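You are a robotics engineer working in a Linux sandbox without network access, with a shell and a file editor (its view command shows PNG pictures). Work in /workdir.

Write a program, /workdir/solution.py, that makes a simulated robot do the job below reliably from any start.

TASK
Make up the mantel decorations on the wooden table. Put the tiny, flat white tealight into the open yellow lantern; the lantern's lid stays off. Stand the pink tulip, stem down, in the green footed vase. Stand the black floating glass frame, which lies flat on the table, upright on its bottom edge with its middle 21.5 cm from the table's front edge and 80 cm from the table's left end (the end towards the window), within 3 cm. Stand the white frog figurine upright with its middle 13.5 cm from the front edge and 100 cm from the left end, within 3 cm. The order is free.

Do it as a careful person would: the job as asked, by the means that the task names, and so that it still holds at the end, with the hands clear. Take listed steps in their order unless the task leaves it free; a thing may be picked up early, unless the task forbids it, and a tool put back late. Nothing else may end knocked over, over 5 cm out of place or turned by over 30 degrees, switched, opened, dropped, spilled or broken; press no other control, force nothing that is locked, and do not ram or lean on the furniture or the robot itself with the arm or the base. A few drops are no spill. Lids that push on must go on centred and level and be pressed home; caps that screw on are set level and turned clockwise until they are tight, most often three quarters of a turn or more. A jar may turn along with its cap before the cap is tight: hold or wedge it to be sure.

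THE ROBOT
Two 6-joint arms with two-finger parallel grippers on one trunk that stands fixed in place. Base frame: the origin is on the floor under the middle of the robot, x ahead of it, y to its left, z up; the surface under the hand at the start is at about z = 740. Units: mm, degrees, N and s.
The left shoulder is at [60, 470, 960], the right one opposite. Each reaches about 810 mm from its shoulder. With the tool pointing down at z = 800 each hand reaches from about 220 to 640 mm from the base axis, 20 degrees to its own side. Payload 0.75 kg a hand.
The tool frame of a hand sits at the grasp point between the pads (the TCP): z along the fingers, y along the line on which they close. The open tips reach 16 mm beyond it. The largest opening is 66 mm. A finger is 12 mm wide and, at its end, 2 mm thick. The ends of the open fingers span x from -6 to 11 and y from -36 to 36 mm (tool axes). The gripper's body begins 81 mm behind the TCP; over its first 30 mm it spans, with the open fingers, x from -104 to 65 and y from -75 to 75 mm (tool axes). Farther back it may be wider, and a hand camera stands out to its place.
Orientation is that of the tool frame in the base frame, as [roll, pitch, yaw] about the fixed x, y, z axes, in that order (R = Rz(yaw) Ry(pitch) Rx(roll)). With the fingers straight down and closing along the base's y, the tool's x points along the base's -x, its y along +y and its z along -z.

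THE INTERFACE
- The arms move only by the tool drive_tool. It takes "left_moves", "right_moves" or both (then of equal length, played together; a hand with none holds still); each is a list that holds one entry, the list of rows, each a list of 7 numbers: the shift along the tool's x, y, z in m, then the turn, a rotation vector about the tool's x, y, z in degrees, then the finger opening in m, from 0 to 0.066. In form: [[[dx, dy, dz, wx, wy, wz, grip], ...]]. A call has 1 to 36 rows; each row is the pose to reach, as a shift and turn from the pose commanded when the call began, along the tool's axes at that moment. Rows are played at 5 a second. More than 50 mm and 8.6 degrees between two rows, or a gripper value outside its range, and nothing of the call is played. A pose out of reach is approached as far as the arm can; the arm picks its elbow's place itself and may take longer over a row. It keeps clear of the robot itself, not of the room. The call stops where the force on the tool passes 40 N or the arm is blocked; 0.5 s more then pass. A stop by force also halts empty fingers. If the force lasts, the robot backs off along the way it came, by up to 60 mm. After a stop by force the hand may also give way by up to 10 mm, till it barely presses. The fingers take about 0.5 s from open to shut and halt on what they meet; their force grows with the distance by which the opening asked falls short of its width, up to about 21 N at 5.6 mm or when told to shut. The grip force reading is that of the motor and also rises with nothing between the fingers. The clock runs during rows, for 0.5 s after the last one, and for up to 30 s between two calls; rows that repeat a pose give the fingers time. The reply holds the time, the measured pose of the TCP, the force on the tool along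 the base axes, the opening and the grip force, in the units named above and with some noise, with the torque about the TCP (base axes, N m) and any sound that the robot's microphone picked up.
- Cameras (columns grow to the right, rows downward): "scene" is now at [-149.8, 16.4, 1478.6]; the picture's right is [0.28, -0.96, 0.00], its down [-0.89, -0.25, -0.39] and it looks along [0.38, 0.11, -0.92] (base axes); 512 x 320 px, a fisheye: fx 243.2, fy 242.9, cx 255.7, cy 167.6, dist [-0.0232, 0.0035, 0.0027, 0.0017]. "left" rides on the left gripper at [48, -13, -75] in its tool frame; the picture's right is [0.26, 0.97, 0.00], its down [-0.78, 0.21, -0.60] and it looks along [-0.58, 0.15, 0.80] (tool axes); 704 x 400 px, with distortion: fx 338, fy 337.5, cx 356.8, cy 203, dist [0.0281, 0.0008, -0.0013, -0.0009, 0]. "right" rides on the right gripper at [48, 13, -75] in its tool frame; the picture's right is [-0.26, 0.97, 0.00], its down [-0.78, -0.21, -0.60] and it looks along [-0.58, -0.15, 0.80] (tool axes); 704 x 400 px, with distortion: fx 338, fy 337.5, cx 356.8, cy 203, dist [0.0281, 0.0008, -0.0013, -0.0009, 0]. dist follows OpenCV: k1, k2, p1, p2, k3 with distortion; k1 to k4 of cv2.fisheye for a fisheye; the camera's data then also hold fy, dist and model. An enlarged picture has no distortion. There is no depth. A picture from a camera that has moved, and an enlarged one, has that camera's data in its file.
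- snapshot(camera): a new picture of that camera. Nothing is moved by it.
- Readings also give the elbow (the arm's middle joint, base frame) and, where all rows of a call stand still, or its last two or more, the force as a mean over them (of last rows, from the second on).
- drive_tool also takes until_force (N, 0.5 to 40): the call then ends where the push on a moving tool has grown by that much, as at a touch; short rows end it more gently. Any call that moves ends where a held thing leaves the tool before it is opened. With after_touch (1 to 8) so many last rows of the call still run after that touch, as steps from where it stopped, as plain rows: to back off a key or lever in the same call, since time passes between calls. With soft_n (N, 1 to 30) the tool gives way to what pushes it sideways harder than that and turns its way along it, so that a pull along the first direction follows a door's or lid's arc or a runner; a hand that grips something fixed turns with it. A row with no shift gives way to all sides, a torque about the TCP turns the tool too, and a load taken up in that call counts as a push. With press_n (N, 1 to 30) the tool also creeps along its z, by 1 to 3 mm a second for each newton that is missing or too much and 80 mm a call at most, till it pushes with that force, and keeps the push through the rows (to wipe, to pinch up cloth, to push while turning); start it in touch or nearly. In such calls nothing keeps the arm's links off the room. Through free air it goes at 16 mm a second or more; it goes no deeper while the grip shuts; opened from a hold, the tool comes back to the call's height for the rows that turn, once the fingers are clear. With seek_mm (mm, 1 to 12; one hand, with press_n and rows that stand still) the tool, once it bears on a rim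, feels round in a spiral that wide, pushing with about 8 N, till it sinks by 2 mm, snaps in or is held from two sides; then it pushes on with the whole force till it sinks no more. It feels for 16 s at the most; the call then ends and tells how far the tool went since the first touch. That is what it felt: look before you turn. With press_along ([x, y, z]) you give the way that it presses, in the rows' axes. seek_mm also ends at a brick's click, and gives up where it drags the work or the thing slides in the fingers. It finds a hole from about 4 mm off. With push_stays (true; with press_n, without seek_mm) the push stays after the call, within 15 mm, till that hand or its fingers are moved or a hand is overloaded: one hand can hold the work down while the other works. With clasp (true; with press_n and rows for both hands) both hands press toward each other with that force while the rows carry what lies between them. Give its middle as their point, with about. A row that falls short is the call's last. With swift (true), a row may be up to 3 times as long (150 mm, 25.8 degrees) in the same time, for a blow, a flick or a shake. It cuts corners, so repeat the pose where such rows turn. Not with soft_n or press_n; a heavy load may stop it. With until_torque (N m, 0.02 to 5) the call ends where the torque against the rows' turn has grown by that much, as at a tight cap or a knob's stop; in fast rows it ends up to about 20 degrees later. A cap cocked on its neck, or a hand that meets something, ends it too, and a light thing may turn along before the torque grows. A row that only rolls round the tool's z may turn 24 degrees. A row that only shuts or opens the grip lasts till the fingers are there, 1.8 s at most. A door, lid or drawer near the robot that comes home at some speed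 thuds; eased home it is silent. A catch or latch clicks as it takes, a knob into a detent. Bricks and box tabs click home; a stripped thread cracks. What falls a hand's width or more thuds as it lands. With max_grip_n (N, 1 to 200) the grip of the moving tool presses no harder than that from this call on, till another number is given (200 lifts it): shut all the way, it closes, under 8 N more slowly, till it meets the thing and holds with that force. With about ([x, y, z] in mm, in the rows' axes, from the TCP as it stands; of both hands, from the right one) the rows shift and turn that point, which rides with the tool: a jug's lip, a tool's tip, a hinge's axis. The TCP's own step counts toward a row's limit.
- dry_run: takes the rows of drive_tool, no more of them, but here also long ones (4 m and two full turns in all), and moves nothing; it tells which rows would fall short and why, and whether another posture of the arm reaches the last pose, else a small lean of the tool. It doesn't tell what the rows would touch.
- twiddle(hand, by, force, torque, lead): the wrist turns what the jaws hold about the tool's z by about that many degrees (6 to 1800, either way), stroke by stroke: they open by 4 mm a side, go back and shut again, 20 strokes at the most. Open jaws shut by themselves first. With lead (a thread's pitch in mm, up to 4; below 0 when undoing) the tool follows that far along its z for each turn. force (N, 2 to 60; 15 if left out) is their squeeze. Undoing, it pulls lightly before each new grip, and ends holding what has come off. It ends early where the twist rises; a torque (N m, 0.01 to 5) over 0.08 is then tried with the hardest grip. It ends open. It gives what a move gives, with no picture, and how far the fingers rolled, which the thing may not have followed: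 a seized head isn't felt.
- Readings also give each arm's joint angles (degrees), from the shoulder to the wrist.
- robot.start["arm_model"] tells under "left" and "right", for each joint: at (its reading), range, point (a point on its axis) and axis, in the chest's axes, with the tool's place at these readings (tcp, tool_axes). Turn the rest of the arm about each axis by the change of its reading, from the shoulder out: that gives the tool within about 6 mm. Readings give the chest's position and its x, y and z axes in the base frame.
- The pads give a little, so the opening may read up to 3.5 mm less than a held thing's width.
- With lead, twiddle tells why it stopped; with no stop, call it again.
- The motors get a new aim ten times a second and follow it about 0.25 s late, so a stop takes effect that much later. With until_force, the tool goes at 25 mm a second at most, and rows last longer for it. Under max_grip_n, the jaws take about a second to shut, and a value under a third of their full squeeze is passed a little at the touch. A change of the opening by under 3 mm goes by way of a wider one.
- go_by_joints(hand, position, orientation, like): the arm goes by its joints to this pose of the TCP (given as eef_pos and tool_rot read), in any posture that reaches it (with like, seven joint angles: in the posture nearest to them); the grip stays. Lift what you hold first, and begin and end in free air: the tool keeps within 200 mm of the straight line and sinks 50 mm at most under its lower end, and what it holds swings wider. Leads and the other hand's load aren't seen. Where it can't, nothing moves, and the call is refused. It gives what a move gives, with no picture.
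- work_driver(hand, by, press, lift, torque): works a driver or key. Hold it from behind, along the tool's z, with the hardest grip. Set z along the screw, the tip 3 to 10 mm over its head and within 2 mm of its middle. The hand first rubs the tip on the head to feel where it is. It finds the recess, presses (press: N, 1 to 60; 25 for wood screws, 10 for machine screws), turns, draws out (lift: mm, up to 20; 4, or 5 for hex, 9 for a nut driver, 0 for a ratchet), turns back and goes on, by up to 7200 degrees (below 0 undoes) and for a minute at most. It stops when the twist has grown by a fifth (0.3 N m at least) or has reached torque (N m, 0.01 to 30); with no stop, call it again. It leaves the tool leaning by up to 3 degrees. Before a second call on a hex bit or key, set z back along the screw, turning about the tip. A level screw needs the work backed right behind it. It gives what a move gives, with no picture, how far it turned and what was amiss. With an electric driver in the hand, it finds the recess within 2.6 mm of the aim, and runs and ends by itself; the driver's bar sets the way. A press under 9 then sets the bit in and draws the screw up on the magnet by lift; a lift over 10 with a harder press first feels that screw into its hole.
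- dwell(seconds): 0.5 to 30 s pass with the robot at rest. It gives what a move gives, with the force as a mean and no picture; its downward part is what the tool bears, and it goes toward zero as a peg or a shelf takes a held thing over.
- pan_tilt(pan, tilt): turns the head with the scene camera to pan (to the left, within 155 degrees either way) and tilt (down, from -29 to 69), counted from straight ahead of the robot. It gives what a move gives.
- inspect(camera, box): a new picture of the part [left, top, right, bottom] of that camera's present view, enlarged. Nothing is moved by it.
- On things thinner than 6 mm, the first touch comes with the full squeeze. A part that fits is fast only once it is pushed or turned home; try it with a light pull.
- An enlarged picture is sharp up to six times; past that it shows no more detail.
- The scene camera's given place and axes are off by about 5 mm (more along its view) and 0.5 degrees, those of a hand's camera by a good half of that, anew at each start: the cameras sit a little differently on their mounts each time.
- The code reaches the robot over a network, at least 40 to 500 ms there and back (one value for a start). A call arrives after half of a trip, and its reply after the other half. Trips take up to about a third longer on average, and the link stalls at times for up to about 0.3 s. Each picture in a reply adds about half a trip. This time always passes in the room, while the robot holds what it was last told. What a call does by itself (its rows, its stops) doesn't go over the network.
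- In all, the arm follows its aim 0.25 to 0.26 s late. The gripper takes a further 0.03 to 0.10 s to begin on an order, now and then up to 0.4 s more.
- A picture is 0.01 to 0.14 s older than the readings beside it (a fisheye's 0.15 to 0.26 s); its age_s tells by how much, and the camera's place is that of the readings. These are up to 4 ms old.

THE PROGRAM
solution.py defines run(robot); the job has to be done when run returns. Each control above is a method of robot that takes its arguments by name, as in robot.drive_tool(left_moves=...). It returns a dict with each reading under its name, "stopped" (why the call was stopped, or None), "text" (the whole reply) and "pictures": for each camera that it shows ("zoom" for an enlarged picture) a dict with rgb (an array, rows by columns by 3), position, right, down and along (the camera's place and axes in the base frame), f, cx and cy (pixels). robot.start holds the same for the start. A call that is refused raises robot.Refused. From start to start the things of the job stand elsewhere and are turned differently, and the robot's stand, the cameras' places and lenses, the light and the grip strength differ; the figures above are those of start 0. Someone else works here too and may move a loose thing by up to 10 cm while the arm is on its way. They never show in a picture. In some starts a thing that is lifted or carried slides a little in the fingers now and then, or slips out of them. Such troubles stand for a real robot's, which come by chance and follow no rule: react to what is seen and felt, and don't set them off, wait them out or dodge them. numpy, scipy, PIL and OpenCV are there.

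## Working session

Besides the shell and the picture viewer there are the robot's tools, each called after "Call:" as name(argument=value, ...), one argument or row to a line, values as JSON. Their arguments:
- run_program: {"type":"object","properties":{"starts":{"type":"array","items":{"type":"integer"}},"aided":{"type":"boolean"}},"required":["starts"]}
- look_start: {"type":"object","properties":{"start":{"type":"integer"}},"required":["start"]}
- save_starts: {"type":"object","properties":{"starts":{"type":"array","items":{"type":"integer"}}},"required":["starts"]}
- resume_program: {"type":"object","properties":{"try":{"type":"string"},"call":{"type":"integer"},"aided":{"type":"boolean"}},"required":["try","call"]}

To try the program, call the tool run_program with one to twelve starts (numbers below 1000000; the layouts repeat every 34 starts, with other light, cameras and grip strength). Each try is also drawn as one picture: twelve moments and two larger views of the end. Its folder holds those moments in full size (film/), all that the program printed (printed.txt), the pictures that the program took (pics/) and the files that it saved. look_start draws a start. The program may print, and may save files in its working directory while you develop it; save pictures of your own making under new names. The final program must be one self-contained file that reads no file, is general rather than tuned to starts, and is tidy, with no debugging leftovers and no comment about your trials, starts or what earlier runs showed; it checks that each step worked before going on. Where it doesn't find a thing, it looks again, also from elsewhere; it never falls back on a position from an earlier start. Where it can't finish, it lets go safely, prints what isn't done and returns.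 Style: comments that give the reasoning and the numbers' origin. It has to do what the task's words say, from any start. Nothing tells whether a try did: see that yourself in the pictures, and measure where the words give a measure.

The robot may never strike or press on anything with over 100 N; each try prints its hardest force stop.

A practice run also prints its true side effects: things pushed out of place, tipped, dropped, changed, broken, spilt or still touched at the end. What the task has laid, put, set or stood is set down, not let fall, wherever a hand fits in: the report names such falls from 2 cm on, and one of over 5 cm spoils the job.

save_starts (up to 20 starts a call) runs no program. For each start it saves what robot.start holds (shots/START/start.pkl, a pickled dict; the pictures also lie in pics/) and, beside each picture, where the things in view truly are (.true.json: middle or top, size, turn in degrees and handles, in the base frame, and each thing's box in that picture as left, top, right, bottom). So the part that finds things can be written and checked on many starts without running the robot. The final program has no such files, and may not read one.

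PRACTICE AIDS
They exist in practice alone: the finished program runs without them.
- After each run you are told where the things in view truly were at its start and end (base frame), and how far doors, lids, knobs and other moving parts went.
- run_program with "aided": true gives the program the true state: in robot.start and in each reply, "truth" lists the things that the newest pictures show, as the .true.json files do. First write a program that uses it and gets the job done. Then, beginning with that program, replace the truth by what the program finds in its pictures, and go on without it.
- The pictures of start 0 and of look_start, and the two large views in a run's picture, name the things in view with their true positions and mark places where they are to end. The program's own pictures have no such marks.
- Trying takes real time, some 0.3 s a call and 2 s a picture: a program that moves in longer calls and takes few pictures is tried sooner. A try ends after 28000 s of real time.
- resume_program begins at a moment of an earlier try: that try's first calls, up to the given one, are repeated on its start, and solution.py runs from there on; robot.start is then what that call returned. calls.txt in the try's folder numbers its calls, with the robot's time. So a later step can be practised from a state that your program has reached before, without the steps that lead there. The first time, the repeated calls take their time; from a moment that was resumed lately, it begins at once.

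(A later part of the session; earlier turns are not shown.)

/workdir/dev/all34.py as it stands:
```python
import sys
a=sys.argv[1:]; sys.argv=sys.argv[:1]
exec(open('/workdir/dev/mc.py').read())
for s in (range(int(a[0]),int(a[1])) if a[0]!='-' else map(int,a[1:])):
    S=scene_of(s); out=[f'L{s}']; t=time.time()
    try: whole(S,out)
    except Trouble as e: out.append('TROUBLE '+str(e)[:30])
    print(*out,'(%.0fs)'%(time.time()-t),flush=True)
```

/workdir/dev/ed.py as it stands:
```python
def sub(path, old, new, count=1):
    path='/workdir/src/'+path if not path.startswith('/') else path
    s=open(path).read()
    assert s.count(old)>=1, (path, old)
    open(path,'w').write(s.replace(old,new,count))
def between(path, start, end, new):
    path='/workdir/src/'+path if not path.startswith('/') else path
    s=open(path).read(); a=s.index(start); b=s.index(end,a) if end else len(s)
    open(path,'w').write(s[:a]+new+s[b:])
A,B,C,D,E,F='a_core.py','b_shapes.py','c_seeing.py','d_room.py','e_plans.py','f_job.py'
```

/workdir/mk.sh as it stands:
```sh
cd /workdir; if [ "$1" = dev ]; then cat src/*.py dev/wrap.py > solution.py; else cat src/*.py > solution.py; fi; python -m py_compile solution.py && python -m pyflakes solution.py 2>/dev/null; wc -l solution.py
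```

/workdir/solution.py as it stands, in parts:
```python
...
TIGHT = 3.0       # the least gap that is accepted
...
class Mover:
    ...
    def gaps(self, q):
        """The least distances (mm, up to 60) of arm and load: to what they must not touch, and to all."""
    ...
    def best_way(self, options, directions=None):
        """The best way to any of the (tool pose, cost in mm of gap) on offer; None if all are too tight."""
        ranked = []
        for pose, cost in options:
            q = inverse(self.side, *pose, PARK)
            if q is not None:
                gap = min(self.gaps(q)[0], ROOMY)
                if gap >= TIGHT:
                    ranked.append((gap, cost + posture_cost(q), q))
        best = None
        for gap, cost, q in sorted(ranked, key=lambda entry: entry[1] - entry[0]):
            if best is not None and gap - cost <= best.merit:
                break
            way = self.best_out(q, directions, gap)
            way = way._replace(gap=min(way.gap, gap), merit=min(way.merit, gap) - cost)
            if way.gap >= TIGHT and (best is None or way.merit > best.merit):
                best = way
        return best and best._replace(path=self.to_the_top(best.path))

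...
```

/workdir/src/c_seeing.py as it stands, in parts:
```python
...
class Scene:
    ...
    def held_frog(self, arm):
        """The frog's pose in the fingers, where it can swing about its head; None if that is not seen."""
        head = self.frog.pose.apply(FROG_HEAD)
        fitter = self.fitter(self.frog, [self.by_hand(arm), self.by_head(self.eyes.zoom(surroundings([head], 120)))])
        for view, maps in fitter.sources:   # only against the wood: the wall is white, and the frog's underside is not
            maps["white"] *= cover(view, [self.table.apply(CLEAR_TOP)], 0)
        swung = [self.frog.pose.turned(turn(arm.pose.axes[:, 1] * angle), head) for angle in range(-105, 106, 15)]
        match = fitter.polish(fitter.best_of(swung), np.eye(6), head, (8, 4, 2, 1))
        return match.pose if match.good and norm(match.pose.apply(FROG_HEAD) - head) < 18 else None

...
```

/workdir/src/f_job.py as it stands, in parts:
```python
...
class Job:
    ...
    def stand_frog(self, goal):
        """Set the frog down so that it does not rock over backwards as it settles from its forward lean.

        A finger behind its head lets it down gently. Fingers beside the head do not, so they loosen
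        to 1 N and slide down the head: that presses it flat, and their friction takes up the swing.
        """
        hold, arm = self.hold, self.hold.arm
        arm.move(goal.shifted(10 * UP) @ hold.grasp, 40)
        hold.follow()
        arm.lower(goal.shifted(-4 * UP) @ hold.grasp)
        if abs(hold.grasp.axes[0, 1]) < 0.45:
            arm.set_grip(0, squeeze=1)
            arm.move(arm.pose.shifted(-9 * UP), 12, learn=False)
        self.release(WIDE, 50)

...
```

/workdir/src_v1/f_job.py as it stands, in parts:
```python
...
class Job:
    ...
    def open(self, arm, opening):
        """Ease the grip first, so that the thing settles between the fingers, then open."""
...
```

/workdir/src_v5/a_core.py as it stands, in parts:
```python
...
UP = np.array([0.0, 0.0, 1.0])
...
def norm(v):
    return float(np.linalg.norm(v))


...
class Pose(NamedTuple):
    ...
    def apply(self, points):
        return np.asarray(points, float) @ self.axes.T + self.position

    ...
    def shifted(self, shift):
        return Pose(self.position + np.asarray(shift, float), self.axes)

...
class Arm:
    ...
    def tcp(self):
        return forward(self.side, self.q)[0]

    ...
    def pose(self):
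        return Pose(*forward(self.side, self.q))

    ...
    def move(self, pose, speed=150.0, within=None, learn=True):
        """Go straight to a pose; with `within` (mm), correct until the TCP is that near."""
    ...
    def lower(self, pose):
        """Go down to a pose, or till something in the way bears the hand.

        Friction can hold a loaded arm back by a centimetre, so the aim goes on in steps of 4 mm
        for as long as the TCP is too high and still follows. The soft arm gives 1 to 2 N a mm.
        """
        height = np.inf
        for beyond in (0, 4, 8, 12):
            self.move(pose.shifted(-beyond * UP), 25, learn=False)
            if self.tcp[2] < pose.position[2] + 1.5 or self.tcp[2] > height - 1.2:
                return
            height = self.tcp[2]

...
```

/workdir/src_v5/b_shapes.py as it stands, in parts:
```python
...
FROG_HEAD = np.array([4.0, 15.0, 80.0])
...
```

View /workdir/pics/t.png

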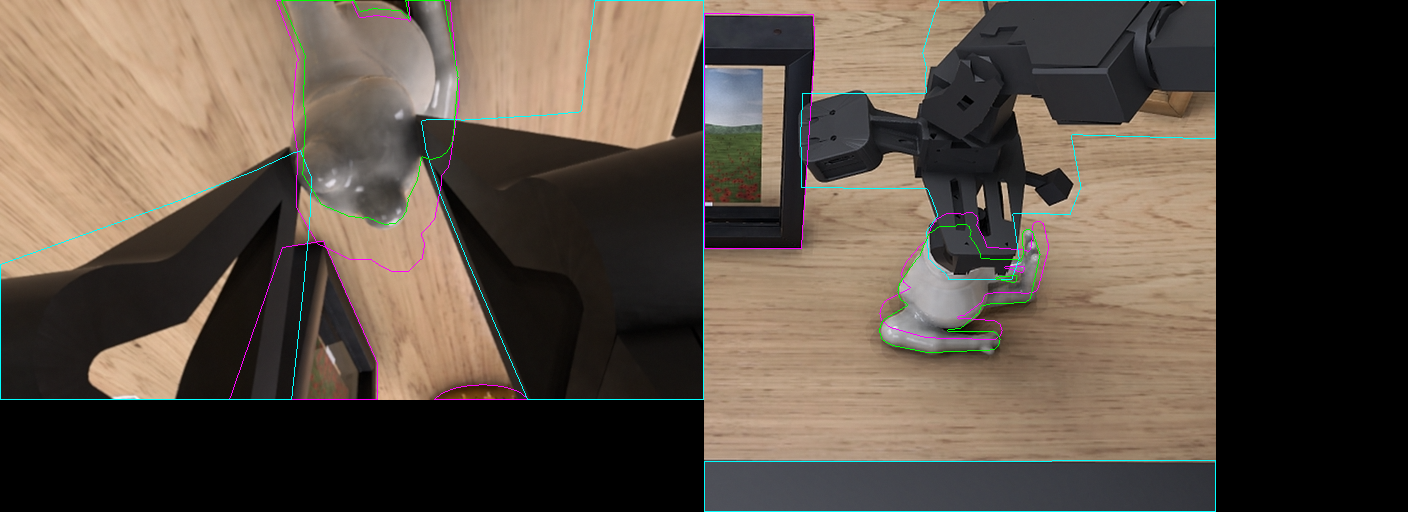

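```bash
cd /workdir && python - <<'EOF'
exec(open('dev/ed.py').read())
sub(C, '''        """The frog's pose in the fingers, where it can swing about its head; None if that is not seen."""
''', '''        """The frog's pose in the fingers; None if that is not seen.

        It can swing about its head, and slide down by some 25 mm before the fingertips lose it.
        """
''')
sub(C, '''norm(match.pose.apply(FROG_HEAD) - head) < 18 else None''', '''norm(match.pose.apply(FROG_HEAD) - head + 8 * UP) < 20 else None''')
sub(F, '''        arm.move(goal.shifted(10 * UP) @ hold.grasp, 40)
''', '''        height = np.clip(hold.thing.pose.position[2] - goal.position[2], 0, 10)   # one that has slid is not lifted
        arm.move(goal.shifted(height * UP) @ hold.grasp, 40)
''')
sub(A, '''        for as long as the TCP is too high and still follows. The soft arm gives 1 to 2 N a mm.
''', '''        for as long as the TCP is too high and still follows, within 16 mm: each presses with 1 to 2 N.
''')
sub(A, '''            if self.tcp[2] < pose.position[2] + 1.5 or self.tcp[2] > height - 1.2:''',
'''            if not 1.5 < self.tcp[2] - pose.position[2] < 16 - beyond or self.tcp[2] > height - 1.2:''')
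EOF
sh mk.sh dev
```

```text
2385 solution.py
```

Call:
resume_program(
  try="043_start227",
  call=1,
  aided=true,
)

```text
start 227: the program ran to its end; ended at 587 s after 349 calls; force stops 0; side effects: none; picture: runs/053_start227/film.png
truly, at the start (base frame, mm): tealight middle [398.0, 246.0, 748.0], turned -89.0 degrees; ceramic lantern middle [511.0, 180.0, 848.0], turned 3.0 degrees; silk tulip middle [466.0, 309.0, 751.0], turned -90.0 degrees; footed vase middle [430.0, 468.0, 828.0], turned 1.0 degrees; floating frame middle [454.0, -130.0, 755.0], turned 90.0 degrees; framing table top [625.0, -100.0, 740.0], turned -90.0 degrees; frog figurine middle [424.0, -391.0, 790.0], turned -90.0 degrees; glazed poppy photo middle [453.0, -130.0, 756.0], turned 90.0 degrees; floating frame pane middle [453.0, -130.0, 754.0], turned 90.0 degrees
truly, at the end (base frame, mm): tealight middle [515.0, 179.0, 753.0], turned -44.0 degrees; ceramic lantern middle [511.0, 180.0, 848.0], turned 3.0 degrees; silk tulip middle [417.0, 474.0, 898.0], turned -118.0 degrees; footed vase middle [430.0, 468.0, 828.0], turned 1.0 degrees; floating frame middle [519.0, 2.0, 854.0], turned 90.0 degrees; framing table top [625.0, -100.0, 740.0], turned -90.0 degrees; frog figurine middle [437.0, -198.0, 790.0], turned -89.0 degrees
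truly, parts that move: green candle key slides from 0 (shut) to 2 (open) mm: -0 at the start, -0 to -0 on the way, -0 at the end; minute hand turns from 0 (shut) to 360 (open) degrees: 0 at the start, 0 to 0 on the way, 0 at the end; hour hand turns from 0 (shut) to 360 (open) degrees: -0 at the start, -0 to -0 on the way, -0 at the end; cream candle key slides from 0 (shut) to 2 (open) mm: -0 at the start, -0 to -0 on the way, -0 at the end; left framing table drawer slides from 0 (shut) to 685 (open) mm: 0 at the start, 0 to 0 on the way, 0 at the end; small frame easel leg turns from 0 (shut) to 32 (open) degrees: -0 at the start, -0 to -0 on the way, -0 at the end; second hand turns from 0 (shut) to 360 (open) degrees: -0 at the start, -0 to -0 on the way, -0 at the end; small spray bottle trigger turns from 0 (shut) to 20 (open) degrees: -0 at the start, -0 to -0 on the way, -0 at the end
Putting the frame upright at its place: the right arm was stopped: stopped in row 1 (right hand): the held thing left the tool; the commanded pose is now the measured one.
All four decorations are in place.
```

Call:
resume_program(
  try="043_start235",
  call=1,
  aided=true,
)

```text
start 235: the program ran to its end; ended at 560 s after 334 calls; force stops 0; side effects: none; picture: runs/054_start235/film.png
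truly, at the start (base frame, mm): tealight middle [415.0, 365.0, 748.0], turned -93.0 degrees; ceramic lantern middle [369.0, 191.0, 848.0], turned 7.0 degrees; silk tulip middle [416.0, 309.0, 751.0], turned -90.0 degrees; footed vase middle [410.0, 460.0, 828.0], turned -92.0 degrees; floating frame middle [404.0, -130.0, 755.0], turned 90.0 degrees; framing table top [575.0, -100.0, 740.0], turned -90.0 degrees; frog figurine middle [311.0, -293.0, 790.0], turned -90.0 degrees; top rail middle [630.0, -350.0, 957.0], turned 78.0 degrees
truly, at the end (base frame, mm): tealight middle [370.0, 191.0, 753.0], turned -63.0 degrees; ceramic lantern middle [369.0, 191.0, 848.0], turned 7.0 degrees; silk tulip middle [429.0, 458.0, 892.0], turned -112.0 degrees; footed vase middle [410.0, 460.0, 828.0], turned -92.0 degrees; floating frame middle [472.0, -2.0, 854.0], turned 90.0 degrees; frog figurine middle [390.0, -202.0, 790.0], turned -74.0 degrees
truly, parts that move: green candle key slides from 0 (shut) to 2 (open) mm: -0 at the start, -0 to -0 on the way, -0 at the end; cream candle key slides from 0 (shut) to 2 (open) mm: -0 at the start, -0 to -0 on the way, -0 at the end; left framing table drawer slides from 0 (shut) to 685 (open) mm: 0 at the start, 0 to 0 on the way, 0 at the end; minute hand turns from 0 (shut) to 360 (open) degrees: 0 at the start, 0 to 0 on the way, 0 at the end; second hand turns from 0 (shut) to 360 (open) degrees: -0 at the start, -0 to -0 on the way, -0 at the end; right framing table drawer slides from 0 (shut) to 685 (open) mm: 0 at the start, 0 to 0 on the way, 0 at the end
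Putting the frog at its place: the frog has tipped over.
All four decorations are in place.
```

```bash
cd /workdir; for r in runs/053_start227 runs/054_start235; do echo == $r; cut -c1-170 $r/log.txt | grep -v " upd " | sed -n '/frame_done/,$p'; done
```

```text
== runs/053_start227
  380 #227  frame_done  -> False (6s)
  387 #229       follow miss right [ 0.2  0.3 -0.3  0.1  0.1 -0.1] F [-25.5 -13.3   1.5] q [ 27.  53.  50.  19.  69. -68.]
  398 #240        follow miss right [-0.  -0.  -0.1 -0.1  0.3  0.3] F [-26.5 -13.7   2.9] q [ 27.  56.  52.  20.  63. -70.]
  399 #241    come_in frame gap 18 tilt 20 n5 q[28, 59, 51, 20, 62, -70] miss [ 0.   2.2 -0.6] F [-13.   -7.7   4.5] -> True (14s)
  400 #242   take  -> right w 16.6 grasp [  2.1 105.6  19.6] (24s)
  408 #243   SOUND heard: thud
  409 #244   STOPPED drive_tool stopped in row 1 (right hand): the held thing left the tool; the commanded pose is now the measured one
  410 #245  put_frame TROUBLE the right arm was stopped: stopped in row 1 (right hand): the held thing left the tool; the commanded pose is now the measured one
  413 #247   release [[424.0, -391.0, 790.0], 0] -> None (1s)
  421 #259  recover  -> None (24s)
  421 #260  frame_done  -> False (4s)
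  446 #274    come_in frame gap 18 tilt 0 n5 q[46, 39, 87, 0, 53, -43] miss [-1.9 -0.3 -0.6] F [1.1 1.2 5.2] -> True (14s)
  447 #275   take  -> right w 17.1 grasp [   0.3 -106.1   18.9] (24s)
  449 #276      held frame in tool [  -1.6 -101.1   20.5] tilt 90 w 17.1 z 775
  458 #282    release [[424.0, -391.0, 790.0], 0] -> None (8s)
  458 #282   set_down  -> None (10s)
  483 #296    come_in frame gap 18 tilt 20 n5 q[28, 56, 57, 20, 59, -70] miss [ 1.1 -0.1  3.1] F [-19.7 -11.3   4.7] -> True (12s)
  484 #297       truth floating frame [444.0, -130.0, 755.0] -> [447.0, -130.0, 755.0] yaw 89.0 tilt 90
  484 #297   take  -> right w 16.6 grasp [  3.6 107.   23. ] (25s)
  503 #300      held frame in tool [  1.2 105.1  20.7] tilt 1 w 16.6 z 960
  511 #306    release [[424.0, -391.0, 790.0], 0] -> None (9s)
  511 #306   set_down  -> None (11s)
  511 #306  put_frame  -> None (110s)
  520 #309  frame_done  -> True (11s)
  520 #310  frog_done  -> False (2s)
  534 #320    come_in frog gap 18 tilt 0 n6 q[14, 21, 111, 0, 48, -77] miss [ 0.7  0.2 -0.4] F [0.2 1.1 4.7] -> True (11s)
  536 #321   take  -> right w 34.6 grasp [ 4.6 15.  79.6] (20s)
  541 #322      held frog in tool [12.9 12.3 45.9] tilt 3 w 36.3 z 837
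  541 #324    held_frog true [[437.0, -201.0, 791.0], 3] -> back 2.1 side -3.0 c [ 442.8 -201.6  790.4] (4s)
  541 #324   look_at_frog  -> 5.947448213883422 (4s)
  549 #329        grip 41/200 frog [437.0, -199.0, 791.0] 2 -> [437.0, -198.0, 790.0] 0 z 837.6
  552 #331        grip 66/200 frog [437.0, -198.0, 790.0] 0 -> [437.0, -198.0, 790.0] 0 z 837.6
  554 #332    release [[437.0, -198.0, 790.0], 0] -> None (8s)
  554 #332   stand_frog  -> None (15s)
  554 #332  put_frog  -> None (46s)
  562 #335  frog_done  -> True (7s)
  568 #339   look_down  -> True (8s)
  568 #339  tealight_done  -> True (9s)
  580 #346  tulip_done  -> True (16s)
  586 #348  frame_done  -> True (6s)
  586 #349  frog_done  -> True (2s)
  586 #349  real 799
== runs/054_start235
  340 #188  frame_done  -> False (7s)
  347 #190       follow miss right [-0.2  1.  -1.1  0.3  0.1 -0.4] F [-24.7 -17.    0.9] q [ 37.  53.  48.   0.  79. -54.]
  357 #201        follow miss right [-0.2 -0.2  0.1 -0.1 -0.1 -0. ] F [-22.6 -16.5   4.3] q [ 37.  57.  52.  -0.  71. -53.]
  357 #201    come_in frame gap 18 tilt 0 n5 q[37, 57, 52, 0, 71, -53] miss [ 0.8 -0.2  1.5] F [-22.6 -16.5   4.3] -> True (14s)
  358 #202       truth floating frame [404.0, -130.0, 755.0] -> [407.0, -130.0, 755.0] yaw 90.0 tilt 90
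  358 #202   take  -> right w 16.2 grasp [  0.7 107.7  20.9] (23s)
  371 #204      held frame in tool [  5.4 106.   21.7] tilt 2 w 16.2 z 961
  382 #211    release [[311.0, -293.0, 790.0], 0] -> None (8s)
  382 #211   set_down  -> None (12s)
  382 #211  put_frame  -> None (58s)
  390 #214  frame_done  -> True (9s)
  390 #215  frog_done  -> False (1s)
  400 #221        truth frog figurine [311.0, -293.0, 790.0] -> [424.0, -241.0, 773.0] yaw -75.0 tilt 100
  403 #228    come_in frog gap 18 tilt 0 n6 q[37, 12, 125, 0, 43, -55] miss [-0.3 -0.3 48.2] F [2.5 1.7 1.2] -> False (19s)
  403 #229   take TROUBLE the frog has tipped over
  403 #229  put_frog TROUBLE the frog has tipped over
  413 #241  recover  -> None (19s)
  413 #242  frog_done  -> False (3s)
  432 #252        follow miss right [-0.1  0.1 -0.3 -0.   0.1  0.2] F [23.9 11.8  1. ] q [ 29.  42.  48.   8. 107.  16.]
  437 #257        follow miss right [-0.2  0.2 -0.9 -0.1  0.7  0.1] F [-27.2 -12.5  -3.7] q [ 29.  48.  48.   8. 107.  16.]
  438 #258        follow miss right [ 0.1  0.2 -0.6  0.1  0.1  0.3] F [25.3 12.2 -0.4] q [ 30.  48.  48.   8. 107.  16.]
  439 #259        follow miss right [-0.1  0.1 -0.   0.1 -0.1 -0.1] F [29.2 16.3  0.6] q [ 29.  48.  49.   8. 106.  16.]
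  458 #277        follow miss right [-0.  -0.2  0.2  0.2 -0.4 -0.1] F [27.5 14.2 -8.6] q [30. 60. 55.  8. 94. 14.]
  458 #277    come_in frog gap 18 tilt 30 n16 q[30, 60, 55, 8, 94, 14] miss [0.1 0.9 0.4] F [27.5 14.2 -8.6] -> True (51s)
  459 #278   take  -> right w 36.3 grasp [ 3.3 15.5 81.2] (60s)
  460 #279      follow miss right [ 0.  -0.1  0.4  0.1 -0.5  0.4] F [-26.7 -13.1   2.6] q [29. 60. 52.  8. 96. 15.]
  460 #279      held frog in tool [ 35.3 -15.2   4.7] tilt 99 w 36.3 z 772
  460 #281    held_frog true [[431.0, -236.0, 785.0], 99] -> back 98.4 side -7.3 c [ 431.3 -232.9  785.3] (4s)
  460 #281   look_at_frog  -> 2.2519052508668578 (4s)
  473 #283      held frog in tool [ 34.1 -14.1   0.8] tilt 3 w 36.3 z 1081
  501 #305   come_in spot gap 18 tilt 72 n16 q[52, 28, 139, 31, -61, -5] miss [ 0.5  2.1 16.9] F [-4.5 -4.4  8.4] -> True (60s)
  501 #307    held_frog true [[391.0, -200.0, 809.0], 3] -> None (5s)
  501 #307   look_at_frog  -> 0.0 (5s)
  509 #311       grip 0/1 frog [391.0, -201.0, 791.0] 2 -> [390.0, -202.0, 790.0] 0 z 822.2
  511 #312       held frog in tool [ 32.7 -16.7  -3.2] tilt 3 w 37.7 z 821
  513 #314        truth frog figurine [393.0, -200.0, 790.0] -> [390.0, -202.0, 790.0] yaw -74.0 tilt 0
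  513 #314        grip 42/200 frog [393.0, -200.0, 790.0] 4 -> [390.0, -202.0, 790.0] 0 z 821.5
  516 #316        grip 66/200 frog [390.0, -202.0, 790.0] 0 -> [390.0, -202.0, 790.0] 0 z 821.5
  518 #317    release [[390.0, -202.0, 790.0], 0] -> None (10s)
  518 #317   stand_frog  -> None (27s)
  518 #317  put_frog  -> None (180s)
  528 #320  frog_done  -> True (14s)
  538 #324   look_down  -> True (12s)
  538 #324  tealight_done  -> True (14s)
  552 #331  tulip_done  -> True (27s)
  559 #333  frame_done  -> True (13s)
  559 #334  frog_done  -> True (2s)
  559 #334  real 852
```

```bash
cd /workdir && python - <<'EOF'
exec(open('dev/ed.py').read())
sub(D, '''            if way.gap >= TIGHT and (best is None or way.merit > best.merit):''',
 '''            if (best is None or way.merit > best.merit) and min(way.gap, self.gaps(way.path[-1])[1]) >= TIGHT:''')
EOF
(timeout 560 python dev/all34.py 0 17 > /tmp/a.txt 2>&1 &  timeout 560 python dev/all34.py 17 34 > /tmp/b.txt 2>&1; wait); cat /tmp/a.txt /tmp/b.txt | grep -cE "frog 1"; grep -hE "TROUBLE|Error" /tmp/a.txt /tmp/b.txt; sh mk.sh; awk 'length>120' solution.py; diff solution_043.py solution.py; cp solution.py solution_055.py; md5sum solution.py
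```

```text
34
2283 solution.py
335c335
<         for as long as the TCP is too high and still follows. The soft arm gives 1 to 2 N a mm.
---
>         for as long as the TCP is too high and still follows, within 16 mm: each presses with 1 to 2 N.
340c340
<             if self.tcp[2] < pose.position[2] + 1.5 or self.tcp[2] > height - 1.2:
---
>             if not 1.5 < self.tcp[2] - pose.position[2] < 16 - beyond or self.tcp[2] > height - 1.2:
1187,1189c1187,1189
<     def look_round(self, point, arm=None, radius=260):
<         """Look at the things within a radius of a point, by the head and perhaps a hand."""
<         near = [thing for thing in self.known() if thing.resting and norm((point - thing.pose.position)[:2]) < radius]
---
>     def look_at(self, things, arm=None):
>         """Look closely at some things, by the head and perhaps a hand; return whether one has moved."""
>         before = {thing: thing.pose for thing in things if thing.pose is not None}
1192c1192
<         for thing in near:
---
>         for thing in before:
1197c1197
<             if thing in near or thing.pose is None:
---
>             if thing in before or thing.pose is None:
1198a1199,1205
>         return any(thing.seen and norm(thing.pose.position - pose.position) > 8 for thing, pose in before.items())
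> 
>     def look_round(self, point, arm=None):
>         """Look at what may get in the way of a hand at a point: 26 cm are hand, STRAY and half a lantern."""
>         near = [thing for thing in self.known() if thing.resting and norm((point - thing.pose.position)[:2]) < 260]
>         if near and self.look_at(near, arm):   # it may have been seen while still on the move
>             self.look_at(near, arm)
1226c1233,1236
<         """The frog's pose in the fingers, where it can swing about its head; None if that is not seen."""
---
>         """The frog's pose in the fingers; None if that is not seen.
> 
>         It can swing about its head, and slide down by some 25 mm before the fingertips lose it.
>         """
1233c1243
<         return match.pose if match.good and norm(match.pose.apply(FROG_HEAD) - head) < 18 else None
---
>         return match.pose if match.good and norm(match.pose.apply(FROG_HEAD) - head + 8 * UP) < 20 else None
1266a1277,1278
> STRAY = np.array([100.0, 100.0, 0.0])   # how far someone else may move a thing
> LIFT = np.array([0, -1.0, 0, 0, 0, 0])  # a degree at the shoulder, up and back: some 8 mm at the hand
1357a1370,1384
>     def to_the_top(self, path):
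>         """A path continued upwards, while that is free, till no thing can be moved into the hand's way."""
>         zones = [(thing.points().min(0) - STRAY, thing.points().max(0) + STRAY)
>                  for thing in self.scene.known() if thing is not self.load]
>         while True:
>             q, pose = path[-1], Pose(*forward(self.side, path[-1]))
>             if all(to_box(pose.apply(self.body), *zone).min() >= ROOMY for zone in zones):
>                 return path
>             # Where straight up would near a stop or straighten the wrist, the shoulder lifts the arm as it is.
>             step = straight(self.side, q, *pose.shifted(STEP * UP))
>             q = step[-1] if step and posture_cost(step[-1]) < posture_cost(q) + 0.25 else q + 2 * LIFT
>             if self.gaps(q)[1] < 30 or q[1] < JOINT_RANGE[1, 0] + 14:
>                 return path
>             path = [*path, q]
> 
1373c1400
<             if way.gap >= TIGHT and (best is None or way.merit > best.merit):
---
>             if (best is None or way.merit > best.merit) and min(way.gap, self.gaps(way.path[-1])[1]) >= TIGHT:
1375c1402
<         return best
---
>         return best and best._replace(path=self.to_the_top(best.path))
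1391,1392c1418
<         lift = np.array([0, -1.0, 0, 0, 0, 0])   # at the shoulder: up and back
<         detours = [[start + a * lift, goal + b * lift] for a, b in
---
>         detours = [[start + a * LIFT, goal + b * LIFT] for a, b in
1394,1395c1420,1421
<         detours += [[start + a * lift, PARK, goal + a * lift] for a in (0, 10, 25)]
<         detours += [[start + a * lift, (start + goal) / 2 + 15 * lift + rng.normal(0, 25, 6), goal + b * lift]
---
>         detours += [[start + a * LIFT, PARK, goal + a * LIFT] for a in (0, 10, 25)]
>         detours += [[start + a * LIFT, (start + goal) / 2 + 15 * LIFT + rng.normal(0, 25, 6), goal + b * LIFT]
1861,1862c1887,1889
<         if mover.gaps(arm.q)[1] < 30:
<             arm.follow(mover.best_out(arm.q).path, 80)
---
>         path = mover.to_the_top(mover.best_out(arm.q).path if mover.gaps(arm.q)[1] < 30 else [arm.q])
>         if len(path) > 1:
>             arm.follow(path, 80)
1879c1906
<         """Go along a way to its pose, with a look at its start and `halt` steps before its end.
---
>         """Go along a way to its pose, with a look every 5 cm up to `halt` steps before its end.
1881,1882c1908,1909
<         The way moves along with the target. Returns False where a look calls for a new plan:
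<         the target was moved, or something else has come too near.
---
>         The way moves along with the target. Returns False where a new plan is needed: the target
>         was moved, something else has come too near, or look() tells that the load has shifted.
1886,1887c1913,1914
<         for stop in sorted({min(halt, here), 0} - {here} | {0}, reverse=True):
<             if not look() or not known <= set(self.scene.known()):
---
>         for stop in reversed([0, *range(halt, here, 3)]):
>             if look() or not known <= set(self.scene.known()):
1909c1936
<                 scene.look_round(thing.pose.position, radius=1)
---
>                 scene.look_at([thing])
1968,1973c1995
< 
<             def look():
<                 scene.look_round(arm.tcp, arm)
<                 return thing.pose is not None
< 
<             if self.come_in(arm, mover, pick.way, thing, 3, look):
---
>             if self.come_in(arm, mover, pick.way, thing, 3, lambda: scene.look_round(arm.tcp, arm)):
2005a2028,2033
>     def look_below(self):
>         """Check on the held thing and look round it. Only the tealight leaves the hand camera a free view."""
>         hold = self.hold
>         hold.follow()
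>         self.scene.look_round(hold.arm.tcp, hold.arm if hold.thing.shape is TEALIGHT else None)
> 
2022c2050
<         """Take the held thing through open air to just above the best of some spots; return that spot."""
---
>         """Take the held thing through open air to a step above the best of some spots; return that spot."""
2024,2031c2052,2061
<         way = laying(self.scene, hold.thing, arm.side, hold.grasp, hold.opening, spots)
<         if way is None:
<             raise Trouble(f"there is no room to set the {hold.thing.name} down")
<         self.go(arm, hold.mover(), way.path[-1])
<         hold.follow()
<         arm.follow(way.path[:0:-1], 70)
<         arm.move(Pose(*forward(arm.side, way.path[1])), 40, within=1.5)
<         return way.pose @ hold.grasp.inverse()
---
>         for _ in range(5):
>             way = laying(self.scene, hold.thing, arm.side, hold.grasp, hold.opening, spots)
>             if way is None:
>                 break
>             spot = Thing("spot", hold.thing.shape, way.pose @ hold.grasp.inverse())
>             self.go(arm, hold.mover(), way.path[-1])
>             if self.come_in(arm, hold.mover(), way._replace(path=way.path[1:]), spot, 3, self.look_below):
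>                 hold.follow()
>                 return spot.pose
>         raise Trouble(f"there is no room to set the {hold.thing.name} down")
2086,2093c2116
<         arm = hold.arm
< 
<         def look():
<             hold.follow()
<             scene.look_round(arm.tcp, arm, radius=150)
<             return scene.lantern.pose is not None
< 
<         way = self.bring(scene.lantern, tealight_drop, 3, look)
---
>         way = self.bring(scene.lantern, tealight_drop, 3, self.look_below)
2095,2096c2118,2119
<         self.open_fingers(arm, hold.width + 5)
<         arm.follow(way.path[1:], 70)
---
>         self.open_fingers(hold.arm, hold.width + 5)
>         hold.arm.follow(way.path[1:], 70)
2109c2132
<         """Measure the held tulip and what is under it; False if it hangs otherwise than was planned."""
---
>         """Measure the held tulip and what is under it; return whether it hangs otherwise than was planned."""
2111,2112c2134
<         hold.follow()
<         scene.look_round(hold.arm.tcp, radius=150)
---
>         self.look_below()
2117c2139,2140
<         if norm(seen.apply(STEM_END) - scene.tulip.pose.apply(STEM_END)) > 11:
---
>         shifted = norm(seen.apply(STEM_END) - scene.tulip.pose.apply(STEM_END)) > 11
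>         if shifted:
2119,2120c2142
<             return False
<         return scene.vase.pose is not None
---
>         return shifted
2189c2211,2212
<         arm.move(goal.shifted(10 * UP) @ hold.grasp, 40)
---
>         height = np.clip(hold.thing.pose.position[2] - goal.position[2], 0, 10)   # one that has slid is not lifted
>         arm.move(goal.shifted(height * UP) @ hold.grasp, 40)
8180b011b15e449fd2694ac3bb9347f0  solution.py
```

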